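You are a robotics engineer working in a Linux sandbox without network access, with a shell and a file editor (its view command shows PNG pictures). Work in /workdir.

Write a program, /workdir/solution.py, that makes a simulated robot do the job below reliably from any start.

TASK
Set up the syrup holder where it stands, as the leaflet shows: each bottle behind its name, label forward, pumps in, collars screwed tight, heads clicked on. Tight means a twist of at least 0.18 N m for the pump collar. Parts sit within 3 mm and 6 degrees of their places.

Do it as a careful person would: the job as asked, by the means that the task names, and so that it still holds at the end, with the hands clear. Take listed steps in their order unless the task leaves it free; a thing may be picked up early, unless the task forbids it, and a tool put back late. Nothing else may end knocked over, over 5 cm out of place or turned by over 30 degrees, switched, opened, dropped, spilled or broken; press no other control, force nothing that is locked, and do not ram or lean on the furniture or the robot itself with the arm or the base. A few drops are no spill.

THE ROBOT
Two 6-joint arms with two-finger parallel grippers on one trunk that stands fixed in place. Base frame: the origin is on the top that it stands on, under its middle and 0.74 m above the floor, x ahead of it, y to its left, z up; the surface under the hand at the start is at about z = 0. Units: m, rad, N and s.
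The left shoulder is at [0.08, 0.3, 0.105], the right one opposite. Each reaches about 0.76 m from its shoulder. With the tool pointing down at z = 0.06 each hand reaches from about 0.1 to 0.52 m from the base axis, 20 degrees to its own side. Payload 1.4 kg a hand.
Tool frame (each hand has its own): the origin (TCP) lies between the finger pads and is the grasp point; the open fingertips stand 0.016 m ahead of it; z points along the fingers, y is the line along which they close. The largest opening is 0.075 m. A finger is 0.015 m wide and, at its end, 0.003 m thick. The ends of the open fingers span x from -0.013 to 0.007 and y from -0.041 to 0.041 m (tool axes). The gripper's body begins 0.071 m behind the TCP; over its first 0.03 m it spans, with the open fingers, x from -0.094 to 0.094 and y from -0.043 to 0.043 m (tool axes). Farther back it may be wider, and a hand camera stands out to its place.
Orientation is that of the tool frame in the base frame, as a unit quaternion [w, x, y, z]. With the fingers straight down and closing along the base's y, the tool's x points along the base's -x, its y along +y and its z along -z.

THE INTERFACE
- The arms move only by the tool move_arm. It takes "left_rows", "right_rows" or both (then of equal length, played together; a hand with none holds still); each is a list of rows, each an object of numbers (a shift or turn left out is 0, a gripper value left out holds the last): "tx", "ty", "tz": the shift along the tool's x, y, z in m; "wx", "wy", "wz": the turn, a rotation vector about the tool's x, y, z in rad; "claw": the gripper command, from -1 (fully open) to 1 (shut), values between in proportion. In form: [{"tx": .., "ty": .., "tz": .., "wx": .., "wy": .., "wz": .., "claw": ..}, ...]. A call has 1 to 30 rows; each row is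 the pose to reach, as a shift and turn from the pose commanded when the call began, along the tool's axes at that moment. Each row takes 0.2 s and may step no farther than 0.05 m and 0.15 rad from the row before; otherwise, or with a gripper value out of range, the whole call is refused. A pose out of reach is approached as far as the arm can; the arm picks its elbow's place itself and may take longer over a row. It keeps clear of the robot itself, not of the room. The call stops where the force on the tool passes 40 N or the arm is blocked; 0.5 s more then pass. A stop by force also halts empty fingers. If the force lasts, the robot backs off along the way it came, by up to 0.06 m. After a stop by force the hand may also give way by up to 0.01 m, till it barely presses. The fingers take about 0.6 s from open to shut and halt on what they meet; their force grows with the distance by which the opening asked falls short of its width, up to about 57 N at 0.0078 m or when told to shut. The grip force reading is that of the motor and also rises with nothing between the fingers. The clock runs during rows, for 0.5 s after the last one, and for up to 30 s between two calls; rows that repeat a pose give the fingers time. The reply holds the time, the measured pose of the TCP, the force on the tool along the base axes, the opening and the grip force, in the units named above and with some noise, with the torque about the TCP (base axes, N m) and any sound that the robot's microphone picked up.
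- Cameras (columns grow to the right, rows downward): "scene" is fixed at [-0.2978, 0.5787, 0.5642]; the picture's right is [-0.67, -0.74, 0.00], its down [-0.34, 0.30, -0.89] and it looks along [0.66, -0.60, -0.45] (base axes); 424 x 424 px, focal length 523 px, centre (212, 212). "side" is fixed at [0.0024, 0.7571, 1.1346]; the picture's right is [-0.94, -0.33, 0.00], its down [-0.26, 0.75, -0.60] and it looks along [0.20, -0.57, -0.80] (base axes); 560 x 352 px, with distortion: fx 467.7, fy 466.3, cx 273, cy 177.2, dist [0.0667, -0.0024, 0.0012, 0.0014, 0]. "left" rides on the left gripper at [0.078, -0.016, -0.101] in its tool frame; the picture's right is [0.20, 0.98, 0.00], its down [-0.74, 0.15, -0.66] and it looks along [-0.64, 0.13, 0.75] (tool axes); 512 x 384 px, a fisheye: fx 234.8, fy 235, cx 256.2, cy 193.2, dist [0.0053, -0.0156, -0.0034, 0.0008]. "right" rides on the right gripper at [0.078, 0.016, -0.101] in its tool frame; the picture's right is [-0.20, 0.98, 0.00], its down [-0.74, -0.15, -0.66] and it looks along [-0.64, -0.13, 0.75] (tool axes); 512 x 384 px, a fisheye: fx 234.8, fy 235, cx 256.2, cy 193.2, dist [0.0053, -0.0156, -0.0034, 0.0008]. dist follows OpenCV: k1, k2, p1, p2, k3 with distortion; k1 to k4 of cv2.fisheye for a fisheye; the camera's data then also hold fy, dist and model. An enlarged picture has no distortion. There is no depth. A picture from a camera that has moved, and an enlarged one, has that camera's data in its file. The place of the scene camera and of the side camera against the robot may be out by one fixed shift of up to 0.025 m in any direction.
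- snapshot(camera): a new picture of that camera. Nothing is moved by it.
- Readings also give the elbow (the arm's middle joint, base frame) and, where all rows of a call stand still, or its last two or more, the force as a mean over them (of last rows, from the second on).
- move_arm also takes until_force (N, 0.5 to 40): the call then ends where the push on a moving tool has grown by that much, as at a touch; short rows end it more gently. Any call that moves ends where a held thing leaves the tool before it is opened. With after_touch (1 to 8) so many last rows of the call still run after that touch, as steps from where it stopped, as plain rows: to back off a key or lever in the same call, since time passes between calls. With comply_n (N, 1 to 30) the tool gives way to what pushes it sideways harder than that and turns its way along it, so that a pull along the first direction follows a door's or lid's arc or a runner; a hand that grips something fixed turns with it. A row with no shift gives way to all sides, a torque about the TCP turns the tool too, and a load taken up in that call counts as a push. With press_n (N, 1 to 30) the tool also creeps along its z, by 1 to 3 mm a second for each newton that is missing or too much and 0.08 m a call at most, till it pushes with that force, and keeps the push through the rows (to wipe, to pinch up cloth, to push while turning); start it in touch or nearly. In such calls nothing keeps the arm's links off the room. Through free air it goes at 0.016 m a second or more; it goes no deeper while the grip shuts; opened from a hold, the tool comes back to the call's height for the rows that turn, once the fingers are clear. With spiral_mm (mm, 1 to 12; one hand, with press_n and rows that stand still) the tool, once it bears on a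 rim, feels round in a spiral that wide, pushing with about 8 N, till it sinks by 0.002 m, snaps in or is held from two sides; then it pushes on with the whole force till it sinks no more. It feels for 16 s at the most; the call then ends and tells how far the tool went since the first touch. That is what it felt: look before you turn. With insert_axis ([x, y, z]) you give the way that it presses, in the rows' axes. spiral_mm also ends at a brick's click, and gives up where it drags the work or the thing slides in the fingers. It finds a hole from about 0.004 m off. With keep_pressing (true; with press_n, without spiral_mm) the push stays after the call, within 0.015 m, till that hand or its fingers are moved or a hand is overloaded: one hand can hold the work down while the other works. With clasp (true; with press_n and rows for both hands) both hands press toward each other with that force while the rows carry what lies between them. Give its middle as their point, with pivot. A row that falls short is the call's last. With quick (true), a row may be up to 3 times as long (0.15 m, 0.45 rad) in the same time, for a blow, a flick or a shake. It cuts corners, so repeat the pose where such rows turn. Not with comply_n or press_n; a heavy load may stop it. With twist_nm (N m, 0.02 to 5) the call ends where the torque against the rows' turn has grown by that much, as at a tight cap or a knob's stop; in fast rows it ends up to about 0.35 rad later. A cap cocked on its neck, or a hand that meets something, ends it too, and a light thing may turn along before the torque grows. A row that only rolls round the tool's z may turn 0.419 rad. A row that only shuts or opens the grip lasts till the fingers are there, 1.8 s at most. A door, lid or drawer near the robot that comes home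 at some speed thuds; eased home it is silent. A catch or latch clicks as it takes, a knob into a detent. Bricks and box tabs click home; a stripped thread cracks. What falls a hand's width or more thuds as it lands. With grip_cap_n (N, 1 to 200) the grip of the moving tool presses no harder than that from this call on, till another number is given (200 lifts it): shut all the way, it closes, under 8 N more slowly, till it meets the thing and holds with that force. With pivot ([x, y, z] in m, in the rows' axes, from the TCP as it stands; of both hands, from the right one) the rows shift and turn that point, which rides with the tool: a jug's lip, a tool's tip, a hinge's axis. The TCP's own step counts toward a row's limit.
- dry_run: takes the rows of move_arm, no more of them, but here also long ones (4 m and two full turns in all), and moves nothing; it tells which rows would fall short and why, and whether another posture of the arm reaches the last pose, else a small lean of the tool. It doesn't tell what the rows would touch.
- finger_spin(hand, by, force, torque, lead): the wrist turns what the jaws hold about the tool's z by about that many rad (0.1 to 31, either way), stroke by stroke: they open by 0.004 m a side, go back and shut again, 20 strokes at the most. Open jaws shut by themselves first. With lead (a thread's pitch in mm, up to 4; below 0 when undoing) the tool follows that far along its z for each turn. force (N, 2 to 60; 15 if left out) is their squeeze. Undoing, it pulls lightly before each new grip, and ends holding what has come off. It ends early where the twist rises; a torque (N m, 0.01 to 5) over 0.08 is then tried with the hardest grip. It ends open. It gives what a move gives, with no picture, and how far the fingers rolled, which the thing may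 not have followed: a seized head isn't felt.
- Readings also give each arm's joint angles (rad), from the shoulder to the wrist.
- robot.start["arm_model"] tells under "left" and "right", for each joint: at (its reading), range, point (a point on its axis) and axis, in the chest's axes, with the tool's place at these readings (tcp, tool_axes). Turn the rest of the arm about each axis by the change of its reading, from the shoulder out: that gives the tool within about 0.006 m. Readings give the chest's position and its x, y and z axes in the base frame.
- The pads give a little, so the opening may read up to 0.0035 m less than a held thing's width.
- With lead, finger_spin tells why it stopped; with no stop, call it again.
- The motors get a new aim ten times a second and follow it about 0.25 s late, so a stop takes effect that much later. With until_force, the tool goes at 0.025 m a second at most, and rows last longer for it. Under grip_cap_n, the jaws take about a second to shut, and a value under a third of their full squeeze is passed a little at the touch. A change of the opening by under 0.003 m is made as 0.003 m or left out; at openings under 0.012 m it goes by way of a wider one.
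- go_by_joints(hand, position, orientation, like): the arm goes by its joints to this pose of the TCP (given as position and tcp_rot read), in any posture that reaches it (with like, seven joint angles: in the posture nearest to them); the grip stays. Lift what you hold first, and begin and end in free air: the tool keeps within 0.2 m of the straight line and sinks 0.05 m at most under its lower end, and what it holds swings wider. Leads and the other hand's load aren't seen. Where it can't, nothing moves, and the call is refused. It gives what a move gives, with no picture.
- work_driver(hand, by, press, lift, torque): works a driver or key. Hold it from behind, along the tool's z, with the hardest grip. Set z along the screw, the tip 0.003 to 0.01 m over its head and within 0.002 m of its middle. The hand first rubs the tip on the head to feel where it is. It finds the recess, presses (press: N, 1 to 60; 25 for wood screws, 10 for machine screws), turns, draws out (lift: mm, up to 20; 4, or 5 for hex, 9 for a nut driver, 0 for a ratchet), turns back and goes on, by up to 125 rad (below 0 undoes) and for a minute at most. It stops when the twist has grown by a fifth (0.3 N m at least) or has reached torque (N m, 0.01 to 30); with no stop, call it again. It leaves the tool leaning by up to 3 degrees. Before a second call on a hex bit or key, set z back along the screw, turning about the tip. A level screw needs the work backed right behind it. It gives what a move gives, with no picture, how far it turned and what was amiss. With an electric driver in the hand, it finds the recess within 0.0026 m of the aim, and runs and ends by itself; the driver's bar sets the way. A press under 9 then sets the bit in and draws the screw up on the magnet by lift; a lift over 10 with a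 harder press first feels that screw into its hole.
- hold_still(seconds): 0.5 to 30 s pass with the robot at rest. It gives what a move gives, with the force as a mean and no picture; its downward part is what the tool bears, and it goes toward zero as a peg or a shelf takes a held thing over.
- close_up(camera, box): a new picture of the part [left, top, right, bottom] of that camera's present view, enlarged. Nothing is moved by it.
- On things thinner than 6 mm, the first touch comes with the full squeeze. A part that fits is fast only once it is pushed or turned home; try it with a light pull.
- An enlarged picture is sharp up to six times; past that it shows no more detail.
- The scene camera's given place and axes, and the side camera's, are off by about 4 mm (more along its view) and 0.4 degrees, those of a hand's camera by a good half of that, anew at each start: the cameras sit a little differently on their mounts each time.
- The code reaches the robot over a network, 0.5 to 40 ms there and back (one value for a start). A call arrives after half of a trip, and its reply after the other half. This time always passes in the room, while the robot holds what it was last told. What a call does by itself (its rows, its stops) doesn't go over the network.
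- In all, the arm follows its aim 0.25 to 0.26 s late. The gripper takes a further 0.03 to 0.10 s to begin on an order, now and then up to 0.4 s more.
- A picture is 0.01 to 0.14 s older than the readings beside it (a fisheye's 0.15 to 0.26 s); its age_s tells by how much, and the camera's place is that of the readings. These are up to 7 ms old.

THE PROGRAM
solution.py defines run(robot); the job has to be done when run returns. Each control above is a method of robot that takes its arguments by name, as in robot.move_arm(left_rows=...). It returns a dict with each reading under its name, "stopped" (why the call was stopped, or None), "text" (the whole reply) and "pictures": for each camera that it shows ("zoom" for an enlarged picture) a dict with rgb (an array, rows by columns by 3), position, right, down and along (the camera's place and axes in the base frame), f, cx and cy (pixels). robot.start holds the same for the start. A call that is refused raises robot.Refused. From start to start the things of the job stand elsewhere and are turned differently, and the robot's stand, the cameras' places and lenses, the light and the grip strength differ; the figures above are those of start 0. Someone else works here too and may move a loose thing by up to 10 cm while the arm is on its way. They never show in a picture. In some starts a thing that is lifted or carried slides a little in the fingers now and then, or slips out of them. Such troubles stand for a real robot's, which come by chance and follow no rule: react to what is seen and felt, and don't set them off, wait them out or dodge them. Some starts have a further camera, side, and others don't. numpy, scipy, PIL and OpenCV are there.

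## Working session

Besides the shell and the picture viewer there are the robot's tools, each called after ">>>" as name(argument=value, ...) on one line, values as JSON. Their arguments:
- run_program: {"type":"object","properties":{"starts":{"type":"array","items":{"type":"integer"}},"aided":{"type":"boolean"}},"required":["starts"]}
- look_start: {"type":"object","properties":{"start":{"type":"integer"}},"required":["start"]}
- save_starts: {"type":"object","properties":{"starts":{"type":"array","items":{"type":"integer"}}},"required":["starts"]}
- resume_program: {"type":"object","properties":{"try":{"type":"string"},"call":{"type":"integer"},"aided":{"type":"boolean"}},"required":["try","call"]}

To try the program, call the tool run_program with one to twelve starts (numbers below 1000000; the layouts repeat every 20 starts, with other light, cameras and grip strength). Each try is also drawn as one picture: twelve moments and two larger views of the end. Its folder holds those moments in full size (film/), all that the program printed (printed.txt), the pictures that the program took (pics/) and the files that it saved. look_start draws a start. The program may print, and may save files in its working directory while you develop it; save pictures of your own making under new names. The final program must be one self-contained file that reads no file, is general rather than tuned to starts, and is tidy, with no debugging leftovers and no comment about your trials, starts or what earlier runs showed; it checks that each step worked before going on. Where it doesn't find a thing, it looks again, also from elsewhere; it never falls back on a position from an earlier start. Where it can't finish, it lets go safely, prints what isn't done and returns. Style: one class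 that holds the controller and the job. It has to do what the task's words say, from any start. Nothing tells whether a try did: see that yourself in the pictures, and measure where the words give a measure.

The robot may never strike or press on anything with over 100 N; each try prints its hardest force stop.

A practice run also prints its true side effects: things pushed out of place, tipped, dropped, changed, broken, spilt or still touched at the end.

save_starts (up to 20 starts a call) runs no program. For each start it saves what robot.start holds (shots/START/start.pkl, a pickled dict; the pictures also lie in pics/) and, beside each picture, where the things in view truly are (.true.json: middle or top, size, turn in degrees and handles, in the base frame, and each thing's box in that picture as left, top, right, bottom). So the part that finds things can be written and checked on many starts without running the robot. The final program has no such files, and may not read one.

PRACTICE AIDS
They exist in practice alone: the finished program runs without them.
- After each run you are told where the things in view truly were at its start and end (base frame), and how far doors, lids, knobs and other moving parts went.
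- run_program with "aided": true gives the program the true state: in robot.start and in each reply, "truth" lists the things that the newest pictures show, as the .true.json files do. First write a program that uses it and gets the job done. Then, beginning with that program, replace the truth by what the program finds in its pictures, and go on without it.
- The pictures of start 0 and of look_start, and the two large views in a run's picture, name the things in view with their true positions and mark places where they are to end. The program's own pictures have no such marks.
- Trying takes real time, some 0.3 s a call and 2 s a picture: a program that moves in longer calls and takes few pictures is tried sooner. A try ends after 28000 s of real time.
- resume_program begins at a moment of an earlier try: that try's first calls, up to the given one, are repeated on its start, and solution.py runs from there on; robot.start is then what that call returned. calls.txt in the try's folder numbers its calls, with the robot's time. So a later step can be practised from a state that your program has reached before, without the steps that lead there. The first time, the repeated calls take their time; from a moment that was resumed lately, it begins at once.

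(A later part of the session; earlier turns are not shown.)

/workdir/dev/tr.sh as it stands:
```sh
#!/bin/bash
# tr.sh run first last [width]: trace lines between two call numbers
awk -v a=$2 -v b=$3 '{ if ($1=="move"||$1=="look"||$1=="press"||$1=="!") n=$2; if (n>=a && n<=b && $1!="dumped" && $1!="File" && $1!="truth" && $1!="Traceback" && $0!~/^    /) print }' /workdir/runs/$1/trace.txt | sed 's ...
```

```bash
cd /workdir/dev; sed -n 800,1200p syrup.py
```

```text
            if not thing.lost:
                self.observe(self.holder, inverse(pose) @ self.holder.world, (2 * MM, 2 * MM, 0.7 * DEG))
            for part in self.things:
                if part.kind == "rack" or part.parent is self.rack:
                    part.lost = thing.lost
        else:
            self.attach(thing, self.board, inverse(self.board.world) @ pose, (0, 0, 0.2, 0.1, 0.1, 0))
            self.unsettle(thing)

    def lose(self, thing):
        """Gives up what was known of where a thing is."""
        if thing is self.holder:
            self.loosen(thing, (40, 40, 0, 0, 0, 8))
        elif thing is self.board:
            self.loosen(thing, (40, 40, 0, 0, 0, 8))
            for part in self.things:
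                if part.parent is thing and part.kind != "rack":
                    self.lose(part)
                part.lost |= part is thing or self.rack in self.lineage(part)
        else:
            self.attach(thing, self.board, inverse(self.board.world) @ thing.world, (0,) * 6)
            thing.lost = True
            if thing.kind == "bottle":
                thing.shape, thing.faces = BOTTLE, np.zeros(4)

    # ------------------------------------------------------------ planning

    def obstacles(self, *but):
        return [thing for thing in self.things if not thing.lost and thing not in but
                and (thing.kind == "room" or self.standing(thing))]

    def cloud(self, arm, poses, width, load=None):
        """Points on the hand, the forearm and a load (shape and pose in the tool), for each tool pose."""
        parts = [(part.shape, part.pose) for part in arm.parts[:3]] + ([load] if load else [])
        parts += [(form, frame(side * width / 2 * Y)) for side, form in FINGERS.items()]
        hand = np.vstack([carried(pose, form.skin) for form, pose in parts])
        return np.hstack([carried(poses, hand), carried(chain(arm.foot, joints_for(arm.foot, poses))[:, 2], FOREARM)])

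    def load(self, arm):
        return arm.held and (arm.held.shape, arm.held.pose)

    def room_for(self, arm, poses, width, load=None, but=()):
        """How near the arm comes to anything that stands on the table, at each pose."""
        points, eyes = self.cloud(arm, poses, width, load), carried(poses, arm.camera.pose[None, :3, 3])
        return np.min([gaps(points, self.obstacles(*but)), points[..., 2].min(1),
                       gaps(eyes, [Record(shape=SHOULDERS, world=np.eye(4))])], axis=0)

    def apart(self, arm, poses, width, load=None, others=()):
        """How near the arm comes at each pose to the other arm, as it stands or at one of the other poses."""
        other = self.arms[OTHER[arm.hand]]
        points = self.cloud(other, np.array([other.world, *others]), other.width, self.load(other))
        tree = cKDTree(points[:, ::4].reshape(-1, 3))
        return tree.query(self.cloud(arm, poses, width, load)[:, ::3], distance_upper_bound=0.1)[0].min(1)

    def reaches(self, arm, poses):
        return slack(self.readings_for(arm, poses))

    def route(self, arm, goal, width):
        """Poses to a goal that keep clear of everything, or None. A held thing stays upright."""
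        ends, load = np.array([arm.world, goal]), self.load(arm)

        def room(poses):
            return np.minimum(self.room_for(arm, poses, width, load), self.apart(arm, poses, width, load) - 0.04)

        def yaws(poses):
            turn = poses @ inverse(goal)
            return about(Z, np.arctan2(turn[:, 1, 0] - turn[:, 0, 1], turn[:, 0, 0] + turn[:, 1, 1]))

        def through(stops, counts):
            leans = rotvec(inverse(yaws(stops)) @ stops @ inverse(goal))
            joints, leans, places = (np.vstack([*map(np.linspace, values, values[1:], counts)])
                                     for values in (joints_for(arm.foot, stops), leans, stops[:, :3, 3]))
            path = chain(arm.foot, joints)[:, -1]
            if load:
                path = yaws(path) @ frame(turn=leans) @ goal
                path[:, :3, 3] = places
            return path

        def margin(path, least):
            """The room that a path keeps; close to its ends it only has to gain on the room there."""
            travel = np.linalg.norm(between(ends[:, None], path) * (1, 1, 1, 0.1, 0.1, 0.1), axis=-1)
            enough, kept = (end_room[:, None] - 2 * MM + 0.15 * travel).min(0), 0.05
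            for k in range(min(4, len(path))):
                if kept > least:
                    found = room(path[k::4])
                    kept = found[found < enough[k::4]].min(initial=kept)
            return kept

        direct, end_room, best = through(ends, [11]), room(ends), Record(margin=-1, stops=[], path=None)
        for attempt in range(400):
            picks = np.sort(np.clip(self.random.integers(-3, 14, attempt % 2 + 1), 0, 10))
            picks = ([], [0, 10], [0], [10])[attempt] if attempt < 4 else picks
            stops, wander = raised(direct[picks], 0.015 if load else 0.05), float(attempt > 3)
            if attempt > 3 and self.random.random() < 0.5:
                stops[:, 2, 3] = np.maximum(stops[:, 2, 3], self.random.uniform(0.14, 0.26))
            if not load and attempt % 4 > 1:
                stops = stops @ about(Y, -0.3 - wander * self.random.uniform(-0.2, 0.3))
            if attempt > 20 and attempt % 5 > 2 and best.margin > -0.01 and len(best.stops):
                stops, wander = best.stops, 0.3
            wander *= self.random.random()
            stops = nudged(stops, wander * self.random.standard_normal((len(stops), 6)) * (0.07, 0.07, 0.03, 0, 0, 0.5))
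            if slack(joints_for(arm.foot, stops)).min(initial=1) < 0.1:
                continue
            corners = np.array([arm.world, *stops, goal])
            swings = abs(np.diff(joints_for(arm.foot, corners), axis=0)).max(1)
            path = through(corners, np.int32(swings / 0.04 + 3))[1:]
            if self.reaches(arm, path).min() > min(0.045, self.reaches(arm, ends).min() - 0.01):
                found = Record(margin=margin(path, best.margin), stops=stops, path=path)
                best = found if found.margin > best.margin else best
            if best.margin > max(0.02 - 0.07 * MM * attempt, 6 * MM):
                return best.path
        return None

    def grasps(self, thing, roll=0.0):
        """The tool's poses in a thing's frame, by azimuth and tilt."""
        grip = GRIPS[thing.kind]
        return leaning(grip.height * Z, AZIMUTHS[:, None], grip.tilts * DEG, roll) @ inverse(PINCH)

    def opening(self, thing):
        return 2 * GRIPS[thing.kind].radius + 16 * MM

    def merits(self, arm, thing, pose, roughly=False, roll=0.0):
        """How well each grasp can take a thing from this pose or leave it there; below zero it cannot."""
        tools = pose @ self.grasps(thing, roll)
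        lifted = raised(tools, GRIPS[thing.kind].lift)
        stages = np.array([tools, backed(tools, STANDOFF / 2), backed(tools, STANDOFF), lifted])
        merit = np.minimum(self.reaches(arm, stages).min(0) - 0.07, 0.25) * 4
        if thing.kind == "head":
            merit[abs(np.sin(AZIMUTHS)) > 0.55] = -1
        for stage in [] if roughly else stages:
            room = self.room_for(arm, stage[merit > 0], self.opening(thing), but=(thing, self.board))
            merit[merit > 0] = np.minimum(merit[merit > 0], (room - 2 * MM) / (8 * MM))
        handy = 0.02 * np.cos(AZIMUTHS[:, None] + rotvec(pose)[2] + SIDE[arm.hand] * 0.7) - 0.02
        return merit * (1 - 0.0006 * (GRIPS[thing.kind].tilts - GRIPS[thing.kind].tilt) ** 2) + handy

    def holds(self, arm, thing):
        """The merits and poses of the grasps that take a thing up. In a corner, a light thing is taken askew."""
        rolls = (0.0,) if thing.kind in ("bottle", "pump") else (0.0, -15 * DEG, 15 * DEG)
        merits = np.array([self.merits(arm, thing, thing.world, roll=roll) * (0.2 if roll else 1) for roll in rolls])
        grasps = np.array([self.grasps(thing, roll) for roll in rolls])
        for pose in self.tried:  # a grasp that has led to trouble, or one like it, is the last choice
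            off = between(pose, thing.world @ grasps) / np.repeat((0.03, 0.3), 3)
            merits *= np.where(merits > 0, 1 - 0.95 * np.exp(-dot(off, off) ** 2), 1)
        return merits.max(0), np.choose(merits.argmax(0)[..., None, None], grasps)

    def plans(self, thing, goal):
        """Ways to bring a thing to a goal in one grasp, the best first."""
        plans = []
        for arm in self.arms.values():
            (here, grasps), there = self.holds(arm, thing), self.merits(arm, thing, goal)
            stretch = sum(np.linalg.norm((pose - arm.foot)[:2, 3]) for pose in (thing.world, goal))
            for index in zip(*np.nonzero(here > 0)):
                turn = 0 if GRIPS[thing.kind].turn else np.argmax(there[:, index[1]]) - index[0]
                pair = here[index], there[index[0] + turn, index[1]]
                if min(pair) > 0:
                    merit = min(pair) * (1 + 0.1 * max(pair)) * (1 - 0.2 * self.troubles * self.random.random())
                    plans.append(Record(merit=merit - stretch, arm=arm, thing=thing, grasp=grasps[index],
                                        goal=goal @ about(Z, turn * AZIMUTHS[1])))
        return sorted(plans, key=lambda plan: -plan.merit)

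    def stopover(self, thing, goal):
        """A free place on the board where a thing can be set down, turned so that it can go on to its goal."""
        level = frame(turn=rotvec(inverse(self.board.world) @ goal) * Z)
        spots = [thing.pose[:3, 3] * (1, 1, 0), *grid(np.arange(-0.11, 0.12, 0.022), np.arange(-0.19, 0.2, 0.027))]
        poses = (self.board.world @ frame(spots) @ level)[:, None] @ about(Z, AZIMUTHS)
        room = gaps(carried(poses.reshape(-1, 4, 4), thing.shape.skin[::5]), self.obstacles(thing, self.board))
        room = room.reshape(poses.shape[:2])
        ends = list(zip(*[(self.holds(arm, thing)[0], self.merits(arm, thing, goal)) for arm in self.arms.values()]))
        apart = abs((np.arange(36)[:, None] - np.arange(36) + 18) % 36 - 18)

        def worth(k, roughly):
            middle = np.array([self.merits(arm, thing, poses[k, 0], roughly) for arm in self.arms.values()])
            first, second = ([np.minimum(end, np.roll(middle, -turn, 1)).max() for turn in range(36)] for end in ends)
            onward = (np.array(second) * (np.array(second) > 0) - (np.array(second) <= 0) * 9 - 0.3 * apart).max(1)
            value = np.minimum(np.minimum(first, onward), (room[k] - 8 * MM) / (15 * MM)) - 0.01 * apart[0]
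            value -= 0.5 * np.linalg.norm(poses[k, 0, :3, 3] - thing.world[:3, 3])
            return np.where((np.array(first) > 0) & (room[k] > 10 * MM), value, -99)

        free = sorted(np.nonzero(room.max(1) > 10 * MM)[0], key=lambda k: -worth(k, True).max())[:8]
        values = np.array([worth(k, False) for k in free])
        return [poses[free[k], values[k].argmax()] for k in np.argsort(-values.max(1)) if values[k].max() > -99]

    def screened(self, arm, poses, spot, busy):
        """At which poses the hand's own fingers, the other hand or some thing hide a spot from the hand's camera."""
        other = self.arms[OTHER[arm.hand]]
        screens = [(thing.shape, thing.world) for thing in self.obstacles(self.board)
                   if thing.kind in (*GRIPS, "holder") and gaps(spot[None, None], [thing])[0] > 0.025]
        screens += [(part.shape, busy @ part.pose) for part in other.parts]
        screens += [(form, poses @ frame(side * WIDEST / 2 * Y)) for side, form in FINGERS.items()]
        eyes = (poses @ arm.camera.pose)[:, :3, 3]
        lines, hidden = np.stack([spot + 0.03 * unit(eyes - spot), eyes], 1), np.zeros(len(poses), bool)
        for form, pose in screens:
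            starts, ends = np.swapaxes(carried(inverse(pose), lines), 0, 1)
            for part in form.solids:
                hidden |= pierces(part, starts, ends, np.full(len(poses), 9 * MM))
        return hidden

    def watch(self, arm, spots, busy):
        """Takes the idle hand to where it sees some spots past its fingertips, clear of the other hand's poses."""
        x, y, z, azimuth, tilt = self.random.uniform((0.12, 0, 0.17, -2, 0.3), (0.46, 0.45, 0.28, 0.3, 1), (5000, 5)).T
        poses = np.array([arm.world, *leaning(np.c_[x, SIDE[arm.hand] * y, z], SIDE[arm.hand] * azimuth, tilt)])
        eyes, ahead = np.swapaxes(carried(poses, np.array([arm.camera.pose[:3, 3], 0.05 * Z])), 0, 1)
        lines, other_eye = spots[0] - eyes, (busy[-1] @ self.arms[OTHER[arm.hand]].camera.pose)[:3, 3]
        cost = (np.linalg.norm(lines, axis=1) + 0.15 * (unit(lines) @ unit(spots[0] - other_eye)) ** 2
                + 0.2 * np.linalg.norm(unit(lines) - unit(ahead - eyes), axis=1) ** 2)
        cost[0] -= 0.04
        usable = self.reaches(arm, poses) > 0.08
        poses, cost = poses[usable], cost[usable]
        cost += sum(0.15 * self.screened(arm, poses, spot, busy[-1]) for spot in spots)
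        distance = 0.068 + 0.01 * self.troubles
        for few in np.array_split(poses[np.argsort(cost)], 70):
            few = few[self.apart(arm, few, WIDEST, others=busy) > distance]
            for pose in few[self.room_for(arm, few, WIDEST) > 0.025] if len(few) else []:
                if np.array_equal(pose, arm.world) and arm.width > WIDEST - 5 * MM:
                    return
                path = self.route(arm, pose, WIDEST)
                if path is not None:
                    if self.travel(arm, path, WIDEST):
                        return
                    distance += 0.01
                    break
        raise RuntimeError(f"there is no room for the {arm.hand} hand to stand by")

    # ------------------------------------------------------------ moving

    def readings_for(self, arm, poses, play=None):
        """The joint angles to be read when the tool truly is at these poses."""
        at_foot, at_tool, rest = arm.error[24:].reshape(3, 6)
        joints = joints_for(nudged(arm.foot, at_foot), nudged(poses, -rest) @ inverse(frame(at_tool[:3], at_tool[3:])))
        read = joints
        for _ in range(2):
            terms = self.joint_terms(arm, read, arm.play if play is None else play)
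            read = joints - (terms * arm.error[:24].reshape(4, 6)).sum(-2)
        return read

    def move(self, arm, poses, claw=None, speed=0.15, **options):
        """Takes the tool through the poses in straight stretches, starting and ending gently."""
        poses = np.array([arm.world, *poses])
        steps = between(poses[:-1], poses[1:])
        lengths = np.maximum(np.linalg.norm(steps[:, :3], axis=1) / (0.2 * speed),
                             np.linalg.norm(steps[:, 3:], axis=1) / min(0.12, speed)) + 1e-6
        marks = np.r_[0, np.cumsum(lengths)]
        count = int(np.ceil(marks[-1])) + (marks[-1] > 0.3)
        progress = np.cumsum(np.minimum(1, np.minimum(np.arange(count) + 1, count - np.arange(count)) / 2))
        progress *= marks[-1] / progress[-1]
        stretch = np.clip(np.searchsorted(marks, progress) - 1, 0, len(steps) - 1)
        path = nudged(poses[stretch], steps[stretch] * ((progress - marks[stretch]) / lengths[stretch])[:, None])
        plays = [arm.play]
        for change in np.diff([arm.joints, *self.readings_for(arm, path)], axis=0):
            plays.append(np.clip(plays[-1] + change / (0.3 * DEG), -1, 1))
        plays = np.array(plays)
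        joints = self.readings_for(arm, path, plays[1:]) + JOINT_LAG * (plays[1:] - plays[0])
        if slack(joints).min() < -0.06:
            raise RuntimeError(f"the {arm.hand} hand cannot reach so far")
        arm.play, arm.aim = plays[-1], arm.joints
        return self.send(arm, joints, claw, **options)

    def send(self, arm, joints, claw=None, **options):
        """Plays rows that lead through these joint angles; tells whether they ran to their end."""
        origin, *aims = chain(arm.foot, np.vstack([arm.aim, joints, joints[-1]]))[:, -1]
        arm.aim = joints[-1]
        for first in range(0, len(aims), 30):
            local = inverse(origin) @ aims[first:first + 30]
            rows = [dict(zip(("tx", "ty", "tz", "wx", "wy", "wz"), map(float, row)), **self.claw(claw))
                    for row in np.hstack([local[:, :3, 3], rotvec(local)])]
            self.note(self.robot.move_arm(**{arm.hand + "_rows": rows}, **options))
            if self.reply["stopped"]:
                arm.aim = arm.joints
                return False
            origin = origin @ local[-1]
        return True

    def press(self, arm, force):
        """Pushes straight down with this force: each soft joint is aimed as far on as it gives way."""
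        heights = (chain(arm.foot, arm.joints + 1e-4 * np.eye(7, 6))[:, -1] @ PINCH)[:, 2, 3]
        levers = (heights[6] - heights[:6]) / 1e-4
        self.send(arm, np.linspace(arm.aim, arm.joints + force * levers / JOINT_STIFFNESS, 9)[1:])

    def claw(self, width):
        return {} if width is None else {"claw": float(np.clip(1 - 2 * width / WIDEST, -1, 1))}

    def travel(self, arm, poses, claw=None):
        """A move that is to meet nothing; tells whether the robot let the hand get to its end."""
        if not self.move(arm, poses, claw):
            raise RuntimeError(f"the {arm.hand} hand was stopped: {self.reply['stopped']}")
        return np.linalg.norm((arm.world - poses[-1])[:3, 3]) < 0.02

    def back_off(self, arm):
        """Takes the open fingers away from a thing: back along them or, where that is out of reach, more upward."""
        poses = frame(STANDOFF * unit(np.outer((0, 0.5, 2, 20), Z) - arm.world[:3, 2])) @ arm.world
        reach = np.minimum(self.reaches(arm, poses), 0.01)
        if reach.max() > -0.05:
            self.move(arm, [poses[np.argmax(reach)]], speed=0.06)

    def withdraw(self, arm):
        """Gets a hand free by the straight way: upward with a held thing, else back from what it is round."""
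        poses = raised(arm.world, np.arange(16) * 0.01) if arm.held else backed(arm.world, np.arange(6) * 0.01)
        poses = poses[:np.argmin([True, *(self.reaches(arm, poses[1:]) > 0), False])]
        free = np.argmax(np.minimum(self.room_for(arm, poses, arm.width, self.load(arm)), 12 * MM))
        if free:
            self.move(arm, [poses[free]], speed=0.06)

    def go(self, arm, goal, claw=None):
        """Goes to a pose by a free way; the other hand makes way where it is needed."""
        other, width = self.arms[OTHER[arm.hand]], claw or arm.width
        if self.room_for(arm, arm.world[None], arm.width, self.load(arm))[0] < 3 * MM:
            self.withdraw(arm)
        crowded = self.apart(arm, goal[None], width, self.load(arm))[0] < 0.058
        path = None if crowded else self.route(arm, goal, width)
        if path is None:
            self.watch(other, [goal[:3, 3]], nudged(arm.world, np.outer((0.3, 0.6, 1), between(arm.world, goal))))
            path = self.route(arm, goal, width)
        if path is None or not self.travel(arm, path, claw):
            raise RuntimeError(f"the {arm.hand} hand found no free way")

    def grip(self, arm, width, **options):
        """Opens or shuts the fingers where they are."""
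        self.note(self.robot.move_arm(**{arm.hand + "_rows": [self.claw(width)] * 4}, **options))

    def middle(self, thing, pose=None):
        skin = thing.shape.skin
        return carried(thing.world if pose is None else pose, (skin.min(0) + skin.max(0))[None] / 2)[0]

    def inspect(self, arm, thing):
        """Looks at a thing closely; tells whether it is where it is thought to be."""
        self.look(arm, self.middle(thing), 0.55 * np.ptp(thing.shape.skin, axis=0).max() + 0.02)
        return thing.seen > 12 and thing.match > 0.4

    def approach(self, arm, thing, grasp, back, tolerance):
        """Brings the open fingers toward a thing, looking and correcting until they are lined up."""
        for tries in range(7):
            self.move(arm, [backed(frame(thing.world[:3, 3]) @ grasp, back)], speed=0.05)
            if not self.inspect(arm, thing):
                raise RuntimeError(f"the {thing.name} is not where it was")
            off = between(arm.world, backed(frame(thing.world[:3, 3]) @ grasp, back))
            if np.linalg.norm(off * (1, 1, 0.6, 0.03, 0.03, 0.03)) < tolerance * (1 + 0.15 * tries):
                return
        raise RuntimeError(f"the fingers do not get round the {thing.name}")

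    def take(self, plan):
        """Shuts the fingers on a thing, with the other hand watching where it is to go."""
        arm, thing, grip = plan.arm, plan.thing, GRIPS[plan.thing.kind]
        grasp = inverse(frame(thing.world[:3, 3])) @ thing.world @ plan.grasp
        ends = np.array([thing.world, plan.goal]) @ plan.grasp
        self.tried.append(ends[0])
        self.go(arm, backed(ends[0], STANDOFF), self.opening(thing))
        spots = plan.goal[:3, 3] - 8 * MM * Z, *self.middle(thing, plan.goal) + np.outer((0.5, 1.1), grip.lift * Z)
        self.watch(self.arms[OTHER[arm.hand]], spots, [*raised(ends, grip.lift), *ends])
        self.look(arm)
        if thing.parent is self.board:
            self.loosen(thing, (1, 1, 0, 0, 0, grip.turn / 4))
        if not self.inspect(arm, thing) or self.disturbed and not self.troubles:
            self.tried.pop()
            raise RuntimeError("something has been moved")
        self.approach(arm, thing, grasp, 15 * MM, 4 * MM)
        self.approach(arm, thing, grasp, 0, 2 * MM)
        self.grip(arm, 0)
        if not self.gripping(arm, thing):
            raise RuntimeError(f"the fingers missed the {thing.name}")

    def gripping(self, arm, thing):
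        return abs(arm.width - 2 * GRIPS[thing.kind].radius + 1.5 * MM) < 4 * MM

    def pick(self, plan):
        arm, thing, grip = plan.arm, plan.thing, GRIPS[plan.thing.kind]
        self.take(plan)
        arm.held, arm.shelf, arm.load = thing, Record(parent=thing.parent, pose=thing.pose), grip.mass
        self.hold(arm, thing, (1, 0.3, 1, 1.5, 1.5, 1.5))
        self.move(arm, [raised(arm.world, grip.lift + 0.01 * grip.mass)], speed=0.06)
        self.check_hold(arm)

    def check_hold(self, arm):
        """Sees how the held thing sits in the fingers now."""
        thing = arm.held
        self.loosen(thing, (0.7, 0.2, 0.7, 0.5, 2, 0.5))
        if arm.width < EMPTY:
            raise RuntimeError(f"the {thing.name} slipped out")
        if not self.inspect(arm, thing) and thing.seen > 12:
            self.hold(arm, thing, (5, 0.5, 5, 4, 15, 4))
            if not self.inspect(arm, thing):
                raise RuntimeError(f"the {thing.name} sits askew in the fingers")

    def holding_at(self, arm, pose):
        """The tool's pose that has the held thing at this pose."""
        return pose @ inverse(arm.held.pose)

    def sight(self, arm, goal, lead=0.0):
        """How far the point of the held thing's axis that leads is from its goal, as both cameras see it."""
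        thing = arm.held
        if arm.width < EMPTY:
            raise RuntimeError(f"the {thing.name} slipped out")
        self.loosen(thing, (0.2, 0.1, 0.2, 0.1, 0.4, 0.2))
        for eye in (arm, self.arms[OTHER[arm.hand]]):
            self.look(eye, self.middle(thing), 0.5 * np.ptp(thing.shape.skin, axis=0).max() + 0.03)
        return carried(inverse(goal()) @ thing.world, lead * Z[None])[0] - lead * Z

    def lower(self, arm, goal, height, lead, tolerance):
        """Brings the held thing to a height over its goal and lines it up; tells whether that worked."""
        for tries in range(7):
            self.move(arm, [self.holding_at(arm, raised(goal(), height))], speed=0.04)
            off = self.sight(arm, goal, lead)
```

```bash
cd /workdir/dev; sed -n 1200,1573p syrup.py
```

```text
            off = self.sight(arm, goal, lead)
            if off[2] > height + 9 * MM:
                self.press(arm, 0)
                return False
            if np.hypot(*off[:2]) < tolerance * (1 + 0.15 * tries):
                return True
        return False

    def bring(self, arm, goal, stages):
        """Carries the held thing over its goal and lets it down by stages; tells whether it got to the last."""
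        self.go(arm, self.holding_at(arm, raised(goal(), GRIPS[arm.held.kind].lift)))
        for eye in self.arms.values():
            self.look(eye)
        if self.disturbed and not self.troubles:
            raise RuntimeError("something has been moved")
        self.check_hold(arm)
        return all(self.lower(arm, goal, *stage) for stage in stages)

    def offers(self, arm, goal, stages=None):
        """Lines the held thing up just over its goal, again and again; every third time it begins from above."""
        ready, stages = False, MM * np.array(stages or GRIPS[arm.held.kind].stages)
        for tries in range(6):
            ready = self.lower(arm, goal, *stages[-1]) if ready and tries % 3 else self.bring(arm, goal, stages)
            if ready:
                yield

    def spiral(self, arm, goal, radii, depth, speed):
        """Leads the held thing three times round its goal, aimed this much below it."""
        ring = about(Z, np.linspace(0, 6 * np.pi, len(radii)))[:, :3, 0] * radii[:, None]
        self.move(arm, self.holding_at(arm, goal() @ frame(ring - np.outer(depth, Z))), speed=speed)

    def deliver(self, arm, goal, stages=None):
        """Lets the held thing down until it rests at its goal, wriggling it in if it catches."""
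        depth, wriggle = 2 * MM + 0.008 * arm.load, 2.5 * MM * np.sin(np.linspace(0, np.pi, 28))
        for _ in self.offers(arm, goal, stages):
            self.spiral(arm, goal, np.zeros(1), depth, 0.03)
            height = self.sight(arm, goal)[2]
            if height > 4 * MM:
                self.press(arm, 0)
                self.spiral(arm, goal, wriggle, depth - height * (1 - np.linspace(0, 1, 28) ** 3), 0.007)
                height = self.sight(arm, goal)[2]
            if height <= 4 * MM:
                return
            self.press(arm, 0)
        raise RuntimeError(f"the {arm.held.name} does not go into its place")

    def release(self, arm, parent, pose):
        """Lets go of the held thing, which is at this pose in a parent's frame, and backs off."""
        thing = arm.held
        self.grip(arm, self.opening(thing))
        arm.held, arm.load = None, 0.0
        self.attach(thing, parent, pose, GRIPS[thing.kind].play)
        self.back_off(arm)
        return thing

    def confirm(self, arm, thing):
        """Checks that a thing sits where it was put; if not, it counts as loose."""
        if not any(self.inspect(eye, thing) for eye in (arm, self.arms[OTHER[arm.hand]])):
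            self.attach(thing, self.board, inverse(self.board.world) @ thing.world, (4, 4, 5, 6, 6, 0))
            if not self.inspect(arm, thing):
                self.lose(thing)
            raise RuntimeError(f"the {thing.name} does not sit where it was put")

    def set_down(self, arm):
        """Leaves the held thing where it came from, or at the stop on its way."""
        shelf = arm.shelf
        self.deliver(arm, lambda: shelf.parent.world @ shelf.pose, None if arm.held.kind == "pump" else [(12, 0, 5)])
        off = between(shelf.pose, inverse(shelf.parent.world) @ arm.held.world) * (1, 1, 0, 0, 0, 1)
        self.confirm(arm, self.release(arm, shelf.parent, nudged(shelf.pose, off * (shelf.parent is self.board))))

    # ------------------------------------------------------------ the job

    def near(self, arm, viewpoint):
        """A free pose near a viewpoint; after a trouble, a somewhat different one each time."""
        strays = self.random.uniform((-0.04, -0.02, 0, -15, -4), (0.03, 0.08, 0.05, 15, 8), (40, 5))
        x, y, z, azimuth, tilt = (viewpoint + strays * np.linspace(0.5 * (self.troubles > 0), 1, 40)[:, None]).T
        poses = leaning(np.c_[x, SIDE[arm.hand] * y, z], SIDE[arm.hand] * azimuth * DEG, tilt * DEG)
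        room = np.minimum(self.room_for(arm, poses, WIDEST), 0.025)
        return poses[np.argmax(room - (self.reaches(arm, poses) < 0.07))]

    def rise(self):
        """Lifts both hands out from between whatever stands near them."""
        for arm in self.arms.values():
            x, y, _ = arm.world[:3, 3]
            self.move(arm, [leaning((x - 0.005, y, 0.155), 0, 8 * DEG), leaning((x - 0.03, y, 0.2), 0, 22 * DEG),
                            self.near(arm, VIEWPOINTS[0])])

    def tour(self):
        """Looks over the table from several places, and gives up what does not show there; returns the views."""
        views, matches = [], []
        loose = [thing for thing in self.things if self.board in (thing, thing.parent) and thing.kind != "rack"]
        for arm in self.arms.values():
            for number in (0, 1, 2, 0) if self.board.lost else (1, 2, 0):
                self.go(arm, self.near(arm, VIEWPOINTS[number]), WIDEST)
                views.append(self.look(arm))
                matches.append([(thing.match, thing.seen * (thing.seen > 12)) for thing in loose])
                bottles = [self.middle(bottle) for bottle in self.bottles if not bottle.lost]
                for spot in (self.holder.world[:3, 3], np.mean(bottles, 0)) if bottles else ():
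                    self.look(arm, spot, 0.13)
        for thing, (shares, seen) in zip(loose, np.transpose(matches, (1, 2, 0))):
            if seen.any() and np.average(shares, weights=seen) < (0.38 if thing.kind == "bottle" else 0.55):
                self.lose(thing)
        return [view for view in views if view.good]

    def survey(self):
        """Finds what is lost, the board first, and goes round again until all has been seen in its place."""
        for _ in range(5):
            views = self.tour()
            if not views:
                for arm in self.arms.values():
                    self.cov[arm.at, arm.at] += np.diag(ARM_DOUBT ** 2) / 4
                self.lose(self.board)
                raise RuntimeError("the holder is not to be seen")
            lost = [thing for thing in (*self.collars, *self.bottles, *self.heads) if thing.lost]
            lost = [self.board] if self.board.lost else lost
            for thing in lost:
                self.find(thing, views)
            if all(thing.lost for thing in lost) and self.doubt(self.holder) < 2.5 * MM:
                break
        self.disturbed = False

    def fetch(self, things, seat):
        """Picks up the handiest of these things for a seat, first setting it down turned as often as needed.

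        Returns the arm, and the seat turned to suit the grasp.
        """
        for stops in range(7):
            self.face_labels()
            loose = [thing for thing in things if thing.parent in (self.board, self.rack) and not thing.lost]
            direct = [plan for thing in loose if thing.shape is not BOTTLE for plan in self.plans(thing, seat())]
            detours = (plan for thing in loose if thing.kind != "pump" for stop in self.stopover(thing, seat())
                       for plan in self.plans(thing, stop))
            plan = next(detours, None) if not direct or len(self.tried) == 3 and not stops else None
            if plan:
                self.pick(plan)
                plan.arm.shelf = Record(parent=self.board, pose=inverse(self.board.world) @ plan.goal)
                self.set_down(plan.arm)
            elif direct:
                plan = max(direct, key=lambda plan: plan.merit)
                spin = inverse(seat()) @ plan.goal
                self.pick(plan)
                return plan.arm, lambda: seat() @ spin
            else:
                break
        for thing in things:
            if thing.parent is self.board:
                self.lose(thing)
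        raise RuntimeError(f"no {things[0].name} can be taken to its place")

    def put(self, things, parent, pose):
        """Puts one of these things at a pose in a parent's frame, and returns it."""
        arm, seat = self.fetch(things, lambda: parent.world @ pose)
        self.deliver(arm, seat)
        thing = self.release(arm, parent, pose)
        self.confirm(arm, thing)
        return thing

    def put_bottle(self, place):
        self.put([place.bottle], self.holder, frame((0, place.y, POCKET_FLOOR)))

    def put_pump(self, place):
        place.pump = self.put(self.pumps, place.bottle, frame(BOTTLE_TOP * Z))

    def put_collar(self, place):
        self.unsettle(place.pump)
        place.collar = self.put(self.collars, place.bottle, frame((COLLAR_SEAT + THREAD_LENGTH) * Z))

    def sweep(self, collar):
        """The arm and the tool poses, relative to a collar's foot, of the best stroke for screwing it on."""
        strokes, azimuths = [], np.arange(180, -181, -10) * DEG
        for arm, tilt in itertools.product(self.arms.values(), (12, 16, 20, 26)):
            grasps = leaning(10.5 * MM * Z, azimuths, tilt * DEG) @ inverse(PINCH)
            tools = frame(collar.world[:3, 3]) @ grasps
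            room = self.room_for(arm, tools, COLLAR_OPENING, but=(collar, collar.parent))
            free = (self.reaches(arm, tools) > 0.15) & (room > 6 * MM)
            for first in np.nonzero(free & (self.reaches(arm, backed(tools, STANDOFF)) > 0.05))[0]:
                count = np.argmin([*free[first:first + 14], False])
                worth = count - tilt / 8 + 2 * self.reaches(arm, tools[first:first + count]).min()
                worth *= 1 - 0.15 * self.troubles * self.random.random()
                strokes.append(Record(worth=worth, arm=arm, grasps=grasps[first:first + count]))
        if not strokes:
            raise RuntimeError("no hand can turn the collar")
        return max(strokes, key=lambda stroke: stroke.worth)

    def screw(self, arm, collar, angle, sink, speed):
        """Turns the gripped collar clockwise and follows it down; tells whether the twist stayed low."""
        centre, shares = frame(collar.world[:3, 3]), np.linspace(0, 1, int(angle / 0.17) + 2)[1:]
        poses = raised(centre @ about(Z, -angle * shares) @ inverse(centre) @ arm.world, -sink * np.sqrt(shares))
        return angle < 5 * DEG or self.move(arm, poses, speed=speed, twist_nm=TIGHT)

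    def stroke(self, arm, place, angle):
        """Grips a collar, turns it and lets go; returns how far it went, and whether it twice stood the twist."""
        collar = place.collar
        self.grip(arm, 0)
        if not self.gripping(arm, collar):
            raise RuntimeError("the fingers missed the collar")
        start, quick = arm.world, np.clip(THREAD_TURN - 30 * DEG - place.turned, 0, angle)
        easy = self.screw(arm, collar, quick, 4 * MM, 0.12) and self.screw(arm, collar, angle - quick, 1 * MM, 0.04)
        firm = not (easy or self.screw(arm, collar, 10 * DEG, 0, 0.03))
        turned = -rotvec(arm.world @ inverse(start))[2]
        place.turned += turned
        self.grip(arm, COLLAR_OPENING)
        height = COLLAR_SEAT + THREAD_LENGTH * max(0, 1 - place.turned / THREAD_TURN)
        self.attach(collar, place.bottle, frame(height * Z), GRIPS["collar"].play)
        self.unsettle(place.bottle)
        return turned, firm

    def tighten(self, place):
        collar = place.collar
        sweep = self.sweep(collar)
        arm, grasps = sweep.arm, sweep.grasps
        self.go(arm, backed(frame(collar.world[:3, 3]) @ grasps[0], STANDOFF), COLLAR_OPENING)
        self.watch(self.arms[OTHER[arm.hand]], [collar.world[:3, 3]], frame(collar.world[:3, 3]) @ grasps[::-3])
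        self.inspect(arm, collar)
        self.approach(arm, collar, grasps[0], 15 * MM, 4 * MM)
        for _ in range(4 + 90 // len(grasps)):
            self.approach(arm, collar, grasps[0], 0, 2.5 * MM)
            turned, firm = self.stroke(arm, place, (len(grasps) - 1) * 10 * DEG)
            self.move(arm, frame(collar.world[:3, 3]) @ grasps[:max(1, round(turned / (10 * DEG)))][::-1])
            down = self.inspect(arm, collar) and collar.pose[2, 3] < COLLAR_SEAT + 3 * MM
            if firm and down and place.turned > 0.85 * THREAD_TURN:
                return self.withdraw(arm)
        raise RuntimeError(f"the collar of the {place.bottle.name} does not come tight")

    def stem(self, place):
        """Where a head meets the top of a pump's stem, with its spout forward."""
        turn = rotvec(self.holder.world) + rotvec(place.bottle.pose) / 2
        return frame(carried(place.pump.world, STEM_TOP * Z[None])[0], turn * Z)

    def click(self, arm, place, seat):
        """Feels for the stem with the held head and pushes it home; tells whether it clicked."""
        self.spiral(arm, seat, np.linspace(0, 1.6 * MM, 28), 4 * MM, 0.004)
        for force in (6, 19, 25, 31):
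            self.press(arm, force)
            heard = "snap" in self.reply["text"]
            self.loosen(place.bottle, (0.2, 0.2, 0, 0.6, 0.6, 0))
            depth = -self.sight(arm, seat)[2]
            home = heard or depth > HEAD_DEPTH - 1.5 * MM
            if home or depth < 1.6 * MM:
                break
        self.press(arm, 0)
        return home

    def unsettle_all(self, place):
        for thing in (place.bottle, place.pump, place.collar):
            self.unsettle(thing)

    def put_head(self, place):
        arm, seat = self.fetch(self.heads, lambda: self.stem(place))
        self.unsettle_all(place)
        for _ in self.offers(arm, seat):
            if self.click(arm, place, seat):
                turn = rotvec(inverse(place.pump.world) @ arm.held.world) * Z
                place.head = self.release(arm, place.pump, frame((STEM_TOP - HEAD_DEPTH) * Z, turn))
                self.unsettle(place.bottle)
                self.inspect(arm, place.head)
                return
            self.unsettle_all(place)
        raise RuntimeError(f"the head does not click onto the pump of the {place.bottle.name}")

    def turn_spout(self, place, angle):
        """Turns a head on its stem."""
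        head, spin = place.head, about(Z, angle)
        plan = next(iter(self.plans(head, head.world @ spin)), None)
        if plan is None:
            raise RuntimeError(f"no hand can turn the spout of the {place.bottle.name}")
        self.take(plan)
        self.move(plan.arm, [head.world @ spin @ inverse(head.world) @ plan.arm.world], speed=0.03)
        self.grip(plan.arm, self.opening(head))
        self.attach(head, place.pump, head.pose @ spin, GRIPS["head"].play)
        self.unsettle(place.bottle)
        self.back_off(plan.arm)

    def aim_spouts(self):
        """Looks at the heads from both sides, and turns those whose spouts do not point forward."""
        places = [place for place in self.places if place.head]
        for _ in range(4):
            for place in places:
                self.loosen(place.head, (0.3, 0.3, 0, 0, 0, 3))
            for arm in self.arms.values():
                self.go(arm, self.near(arm, VIEWPOINTS[2]), WIDEST)
                self.look(arm)
                for place in places:
                    self.inspect(arm, place.head)
            angles = [rotvec(inverse(place.head.world) @ self.stem(place))[2] for place in places]
            askew = [(place, angle) for place, angle in zip(places, angles) if abs(angle) > 2.5 * DEG]
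            if not askew:
                return
            for place, angle in askew:
                self.turn_spout(place, angle)
        raise RuntimeError("the spouts do not stay forward")

    def free_hands(self):
        """Gets both hands out of where they are, and sets down what they hold."""
        for arm in self.arms.values():
            if arm.held and arm.width < EMPTY:
                thing, arm.held, arm.load = arm.held, None, 0.0
                if arm.shelf.parent is self.rack:  # a pump can only be taken up again from there
                    self.attach(thing, self.rack, arm.shelf.pose, GRIPS["pump"].play)
                else:
                    self.lose(thing)
            if not arm.held and arm.width > EMPTY and self.reply[arm.hand + "_grip_force"] > 10:
                self.grip(arm, arm.width + 14 * MM)
            self.withdraw(arm)
        for arm in self.arms.values():
            if arm.held:
                self.set_down(arm)

    def attempt(self, step, *places):
        """Tries a step a few times, after a trouble with free hands and a new look round; tells whether it worked."""
        self.tried = []
        for _ in range(6):
            try:
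                if self.troubles or self.disturbed:
                    self.free_hands()
                    self.survey()
                step(*places)
                self.troubles = 0
                return True
            except (RuntimeError, ValueError, self.robot.Refused) as trouble:
                print(f"Trouble: {trouble}.")
                self.troubles = min(self.troubles + 1, 3)
        return False

    def begin(self):
        """Finds everything, and which bottle belongs behind which name."""
        if not self.troubles:
            self.rise()
            self.survey()
        if not self.names.any() or self.troubles < 3 and any(thing.lost for thing in self.things):
            raise RuntimeError("not everything has been found")
        order = max(itertools.permutations(range(3)), key=lambda order: self.names[range(3), order].sum())
        for place, number in zip(self.places, order):
            place.bottle = self.bottles[number]

    def finish(self):
        """Looks at the parts once more, and takes both hands away."""
        for arm in self.arms.values():
            self.go(arm, self.near(arm, VIEWPOINTS[0]), WIDEST)
            self.look(arm)
        for place in self.places:
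            for thing in (place.bottle, place.collar, place.head):
                if thing and all(not self.inspect(arm, thing) and thing.seen > 25 for arm in self.arms.values()):
                    print(f"Not confirmed by the last look: the {thing.kind} at the {place.bottle.name}'s place.")
        for arm in self.arms.values():
            self.go(arm, self.near(arm, REST))

    def let_go(self):
        """The last resort: lowers what is still held until it touches, and opens."""
        for arm in self.arms.values():
            if arm.held:
                self.move(arm, [raised(arm.world, -arm.held.world[2, 3])], speed=0.03, until_force=10)
                self.release(arm, self.board, inverse(self.board.world) @ arm.held.world)

    def work(self):
        """Does the steps in their order. A bottle at which one fails is left, and the others are finished."""
        steps = (self.put_bottle, self.put_pump, self.put_collar, self.tighten, self.put_head)
        names = ("bottle behind its name", "pump in", "collar on", "collar tight", "head clicked on")
        if self.attempt(self.begin):
            for numbers, way in (((0,), -1), ((1,), 1), ((2, 3), -1), ((4,), 1)):
                for place, number in itertools.product(self.places[::way], numbers):
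                    if place.done == number and self.attempt(steps[number], place):
                        place.done += 1
            if not self.attempt(self.aim_spouts):
                print("Not confirmed: that all spouts point forward.")
        for place, side in zip(self.places, ("left", "middle", "right")):
            if names[place.done:]:
                print(f"Not done at the holder's {side} place: {', '.join(names[place.done:])}.")
        if not self.attempt(self.finish):
            self.let_go()


def run(robot):
    SyrupStation(robot).work()
```

```bash
cd /workdir/dev; cat q13.py; cat t3.py; cat mk.py; ./tr.sh 036_start229 685 720 260; ls ../runs/036_start229 | head -30
```

```text
from rig import *
import glob,re
for run in sorted(glob.glob('/workdir/runs/03[0-9]_*')+glob.glob('/workdir/runs/029_*')):
    try: start,log=pickle.load(open(run+'/log.pkl','rb'))
    except Exception as e: continue
    last=None
    for n,(name,k,r) in enumerate(log,1):
        if "robot's body" in r['text']:
            h=re.search(r'(left|right) hand out of reach',r['text']).group(1)
            w,*xyz=r[h+'_tcp_rot']; T=frame(r[h+'_position'],Rotation.from_quat([*xyz,w]).as_rotvec())
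            foot=frame((.08,SIDE[h]*.3,.105)); p=np.array(start['arm_model'][h]['point'])+start['chest position']; foot=frame((*p[0,:2],p[1,2]))
            j=joints_for(foot,T); fr=chain(foot,j)[:,:3,3]
            key=tuple(np.round(j,1))
            if key==last: continue
            last=key
            cam=(T@frame((.078,-SIDE[h]*.016,-.101)))[:3,3]; pb=(T@frame((-.094,0,-.07)))[:3,3]
            print(run[-12:],n,h[0],'j',j.round(2),'elb',(fr[1]/MM).round(),'w1',(fr[2]/MM).round(),'w2',(fr[3]/MM).round(),'tcp',(fr[5]/MM).round(),'cam',(cam/MM).round(),'pb',(pb/MM).round(),re.search(r'short by [\d.]+',r['text']).group(0))
def run(robot):
    r=Tap(robot); HOOK.append(builtins.print)
    s=undump(r,'/workdir/runs/032_start143/s586.pkl',Full); s.note(robot.start); s.tried=[]
    s.attempt(s.aim_spouts)
"""solution.py = syrup.py + tracing harness, in one file"""
import re,sys
src=open('/workdir/dev/syrup.py').read()
rig=open('/workdir/dev/rig.py').read().replace("sys.path.insert(0,'/workdir/dev')\n",'').replace('import syrup\nfrom syrup import *\n','')
rig=rig[:rig.index('class Replay')]+'class Replay: pass\n'+rig[rig.index('def rgb('):]
full=open('/workdir/dev/full.py').read().replace('from rig import *\n','').replace('syrup.print=say',"globals()['print']=say").replace("print(text); s.notes","builtins.print(text); s.notes")
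full=full.replace("globals()['print']=say","HOOK.append(say)")
src=re.sub(r'\bprint\(','HOOK[0](',src)
extra=open(sys.argv[1]).read() if len(sys.argv)>1 else 'def run(robot): go(robot)\n'
open('/workdir/solution.py','w').write(src+'\nimport builtins\nHOOK=[]\n'+rig+full+extra)
 look 685 l W ok hea 61:0.93
 look 686 l Z ok hea 61:0.90
 move 687 l by [ 10.1 -5.5 -19.1] 1° off [-1.0 -0.5 3.3] [-0.0 -0.2 0.1] F [-0.0 1.0 2.] w 43.8
 look 688 l Z ok hea 62:0.90
 move 689 l by [ 8.9 -2.8 -16.0 ] 0° off [-0.4 -0.2 1.7] [-0.3 -0.1 0.1] F [-1.0 2.0 1.] w 43.8
 look 690 l Z ok hea 59:0.88
 move 692 l by [ 0.0 0.0 18.] 0° off [-0.3 1.1 -6.5] [0.8 0.1 0.1] F [ 0.0 -1.0 -2.] w 26.7
 look 693 l Z ok hea 44:0.98 held(231.7 -141.7 20.7 | -1.4 -0.3 9.9)
 move 694 r by [-109.5 -220.8 -7.3] 35° off [-0.9 1.7 2.3] [-0.8 0.1 -0.0 ] F [2.0 1.0 2.] w 74.8
 ! 695 move_arm None ['left hand out of reach, approached as far as the arm can: row 1 (row 1: the arm would meet the other arm; short by 0.012 m and 0.035 rad)']
 move 695 l by [-27.0 264.6 183.3] 10° off [ 27.5 -264.7 -182.3] [-0.1 -1.3 10.1] F [ 0.0 -4.0 -0.] w 26.7
Trouble: the left hand found no free way.
RuntimeError: the left hand found no free way
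 RECOVER call 695
 ! 696 move_arm None ['left hand out of reach, approached as far as the arm can: row 1 (row 1: the arm would meet the other arm; short by 0.004 m and 0.017 rad)']
 move 696 l by [-0.8 -0.1 3.9] 1° off [-0.9 -0.9 -2.0 ] [-0.0 0.4 0.2] F [ 2.0 -9.0 0.] w 26.7
 look 697 l W ok hea 44:1.00 held(232.4 -143.2 25.2 | -1.6 0.5 9.6)
 look 698 r W ok min 19:0.42 held(232.3 -143.1 25.2 | -1.6 0.5 9.6)
 look 699 l Z ok hea 44:0.95 held(232.7 -143.0 25.0 | -1.5 0.4 9.8)
 move 700 l by [-1.0 0.5 -3.5] 1° off [2.0 0.9 1.8] [-0.1 -0.2 -0.0 ] F [-0.0 -3.0 0.] w 26.7
 look 701 l Z ok hea 44:0.98 held(233.5 -142.3 23.4 | -1.9 0.4 9.1)
 look 702 r Z ok held(233.6 -142.4 23.3 | -1.9 0.4 9.1)
 off [ 2.4 -0.3 13.7]
 move 703 l by [ -1.8 -0.2 -15.7] 0° off [ 0.5 -2.9 1.6] [-0.4 -0.1 0.0 ] F [ 1.0 -3.0 2.] w 26.7
 look 704 l Z ok hea 44:0.98 held(232.6 -145.3 9.2 | -2.1 0.7 9.2)
 look 705 r Z ok held(232.6 -145.3 9.2 | -2.1 0.7 9.2)
 off [ 0.5 -2.8 -0.4]
 move 707 l by [-20.9 8.4 33.1] 0° off [-0.7 1.4 -3.4] [ 0.3 0.4 -0.1] F [-0.0 0.0 -1.] w 43.7
 look 708 l Z ok hea 63:0.92
 ! 709 move_arm None ['left hand out of reach, approached as far as the arm can: row 2 (row 2: the arm would meet the other arm; short by 0.018 m and 0.017 rad)']
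 move 709 l by [150.3 388.4 170.6] 28° off [-133.9 -389.0 -146.2] [-2.4 -4.0 29.2] F [-0.0 1.0 -1.] w 74.7
Trouble: the left hand found no free way.
RuntimeError: the left hand found no free way
 RECOVER call 709
 ! 710 move_arm None ['left hand out of reach, approached as far as the arm can: row 1 (row 1: the arm would meet the other arm; short by 0.014 m and 0.017 rad)']
 move 710 l by [106.3 381.5 161.8] 36° off [-105.6 -381.1 -161.6] [-0.7 -1.8 36.1] F [-0.0 1.0 -1.] w 74.7
Trouble: the left hand found no free way.
RuntimeError: the left hand found no free way
 RECOVER call 710
 ! 711 move_arm None ['left hand out of reach, approached as far as the arm can: row 1 (row 1: the arm would meet the other arm; short by 0.015 m and 0.017 rad)']
 move 711 l by [125.0 419.4 153.2] 31° off [-124.8 -419.5 -152.9] [-2.5 -4.1 31.1] F [-1.0 0.0 -1.] w 74.7
Trouble: the left hand found no free way.
RuntimeError: the left hand found no free way
 RECOVER call 711
 ! 712 move_arm None ['left hand out of reach, approached as far as the arm can: row 1 (row 1: the arm would meet the other arm; short by 0.015 m and 0.017 rad)']
 move 712 l by [129.4 382.7 151.4] 37° off [-129.4 -382.7 -151.1] [-2.5 -3.7 37.2] F [-1.0 0.0 -0.] w 74.7
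Trouble: the left hand found no free way.
RuntimeError: the left hand found no free way
 RECOVER call 712
 ! 713 move_arm None ['left hand out of reach, approached as far as the arm can: row 1 (row 1: the arm would meet the other arm; short by 0.016 m and 0.0 rad)']
 move 713 l by [129.9 382.7 141.9] 30° off [-129.8 -382.8 -141.7] [-1.9 -3.3 29.9] F [-0.0 0.0 -1.] w 74.7
Trouble: the left hand found no free way.
RuntimeError: the left hand found no free way
 err boa(-1 -0 0°) pum(2 0) pum(2 0) pum(1 -1) van(1 -0 -0°) car(1 0 0°) min(1 1 -2°) col(1 -0) col(1 0) col(1 -0) hea(-0 -1 0°) hea(2 -2 1°) hea(0 -1 1°)
#### put_head y=0 call 713 t=1138
 RECOVER call 713
 ! 714 move_arm None ['left hand out of reach, approached as far as the arm can: row 1 (row 1: the arm would meet the other arm; short by 0.017 m and 0.07 rad)']
 move 714 l by [123.4 377.2 146.5] 38° off [-123.1 -377.4 -146.3] [-1.8 -2.7 37.9] F [ 0.0 -0.0 -1.] w 74.7
Trouble: the left hand found no free way.
RuntimeError: the left hand found no free way
 RECOVER call 714
 ! 715 move_arm None ['left hand out of reach, approached as far as the arm can: row 1 (row 1: the arm would meet the other arm; short by 0.016 m and 0.035 rad)']
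 move 715 l by [114.0 400.6 155.0 ] 37° off [-113.9 -400.8 -154.7] [-1.8 -2.8 36.8] F [0.0 0.0 0.] w 74.7
Trouble: the left hand found no free way.
RuntimeError: the left hand found no free way
 RECOVER call 715
 ! 716 move_arm None ['left hand out of reach, approached as far as the arm can: row 1 (row 1: the arm would meet the other arm; short by 0.014 m and 0.017 rad)']
 move 716 l by [102.9 378.6 151.9] 33° off [-102.8 -378.5 -151.8] [-1.8 -2.9 33.1] F [ 0.0 -0.0 0.] w 74.7
Trouble: the left hand found no free way.
RuntimeError: the left hand found no free way
 RECOVER call 716
 ! 717 move_arm None ['left hand out of reach, approached as far as the arm can: row 1 (row 1: the arm would meet the other arm; short by 0.014 m and 0.0 rad)']
 move 717 l by [126.1 393.0 144.2] 36° off [-126.1 -392.9 -144.2] [-0.8 -1.5 35.7] F [-0.0 -0.0 -1.] w 74.7
Trouble: the left hand found no free way.
RuntimeError: the left hand found no free way
 RECOVER call 717
 ! 718 move_arm None ['left hand out of reach, approached as far as the arm can: row 1 (row 1: the arm would meet the other arm; short by 0.015 m and 0.017 rad)']
 move 718 l by [117.2 410.8 152.0 ] 29° off [-117.1 -410.8 -151.3] [-1.8 -2.9 29.3] F [-0.0 -1.0 0.] w 74.7
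Trouble: the left hand found no free way.
RuntimeError: the left hand found no free way
 RECOVER call 718
 ! 719 move_arm None ['left hand out of reach, approached as far as the arm can: row 1 (row 1: the arm would meet the other arm; short by 0.017 m and 0.035 rad)']
 move 719 l by [113.4 376.0 142.7] 27° off [-113.4 -376.1 -142.6] [-3.7 -5.8 26.0 ] F [ 0.0 -1.0 0.] w 74.7
Trouble: the left hand found no free way.
RuntimeError: the left hand found no free way
 err boa(-1 -0 0°) pum(2 0) pum(2 0) pum(1 -1) van(1 -0 -0°) car(1 0 0°) min(1 1 -2°) col(1 -0) col(1 0) col(1 -0) hea(-0 -1 0°) hea(2 -2 1°) hea(0 -1 1°)
#### put_head y=-75 call 719 t=1183
 RECOVER call 719
 ! 720 move_arm None ['left hand out of reach, approached as far as the arm can: row 1 (row 1: the arm would meet the other arm; short by 0.014 m and 0.017 rad)']
 move 720 l by [125.0 421.4 141.4] 35° off [-124.9 -421.5 -141.6] [-3.1 -4.3 34.1] F [-0.0 -0.0 -0.] w 74.7
Trouble: the left hand found no free way.
RuntimeError: the left hand found no free way
 RECOVER call 720
calls.txt
end.pkl
film
film.png
log.pkl
pics
printed.txt
r695.pkl
r709.pkl
r710.pkl
r711.pkl
r712.pkl
r713.pkl
r714.pkl
r715.pkl
r716.pkl
r717.pkl
r718.pkl
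r719.pkl
r720.pkl
r721.pkl
r722.pkl
r723.pkl
r724.pkl
r725.pkl
r726.pkl
r727.pkl
r728.pkl
r729.pkl
r730.pkl
```

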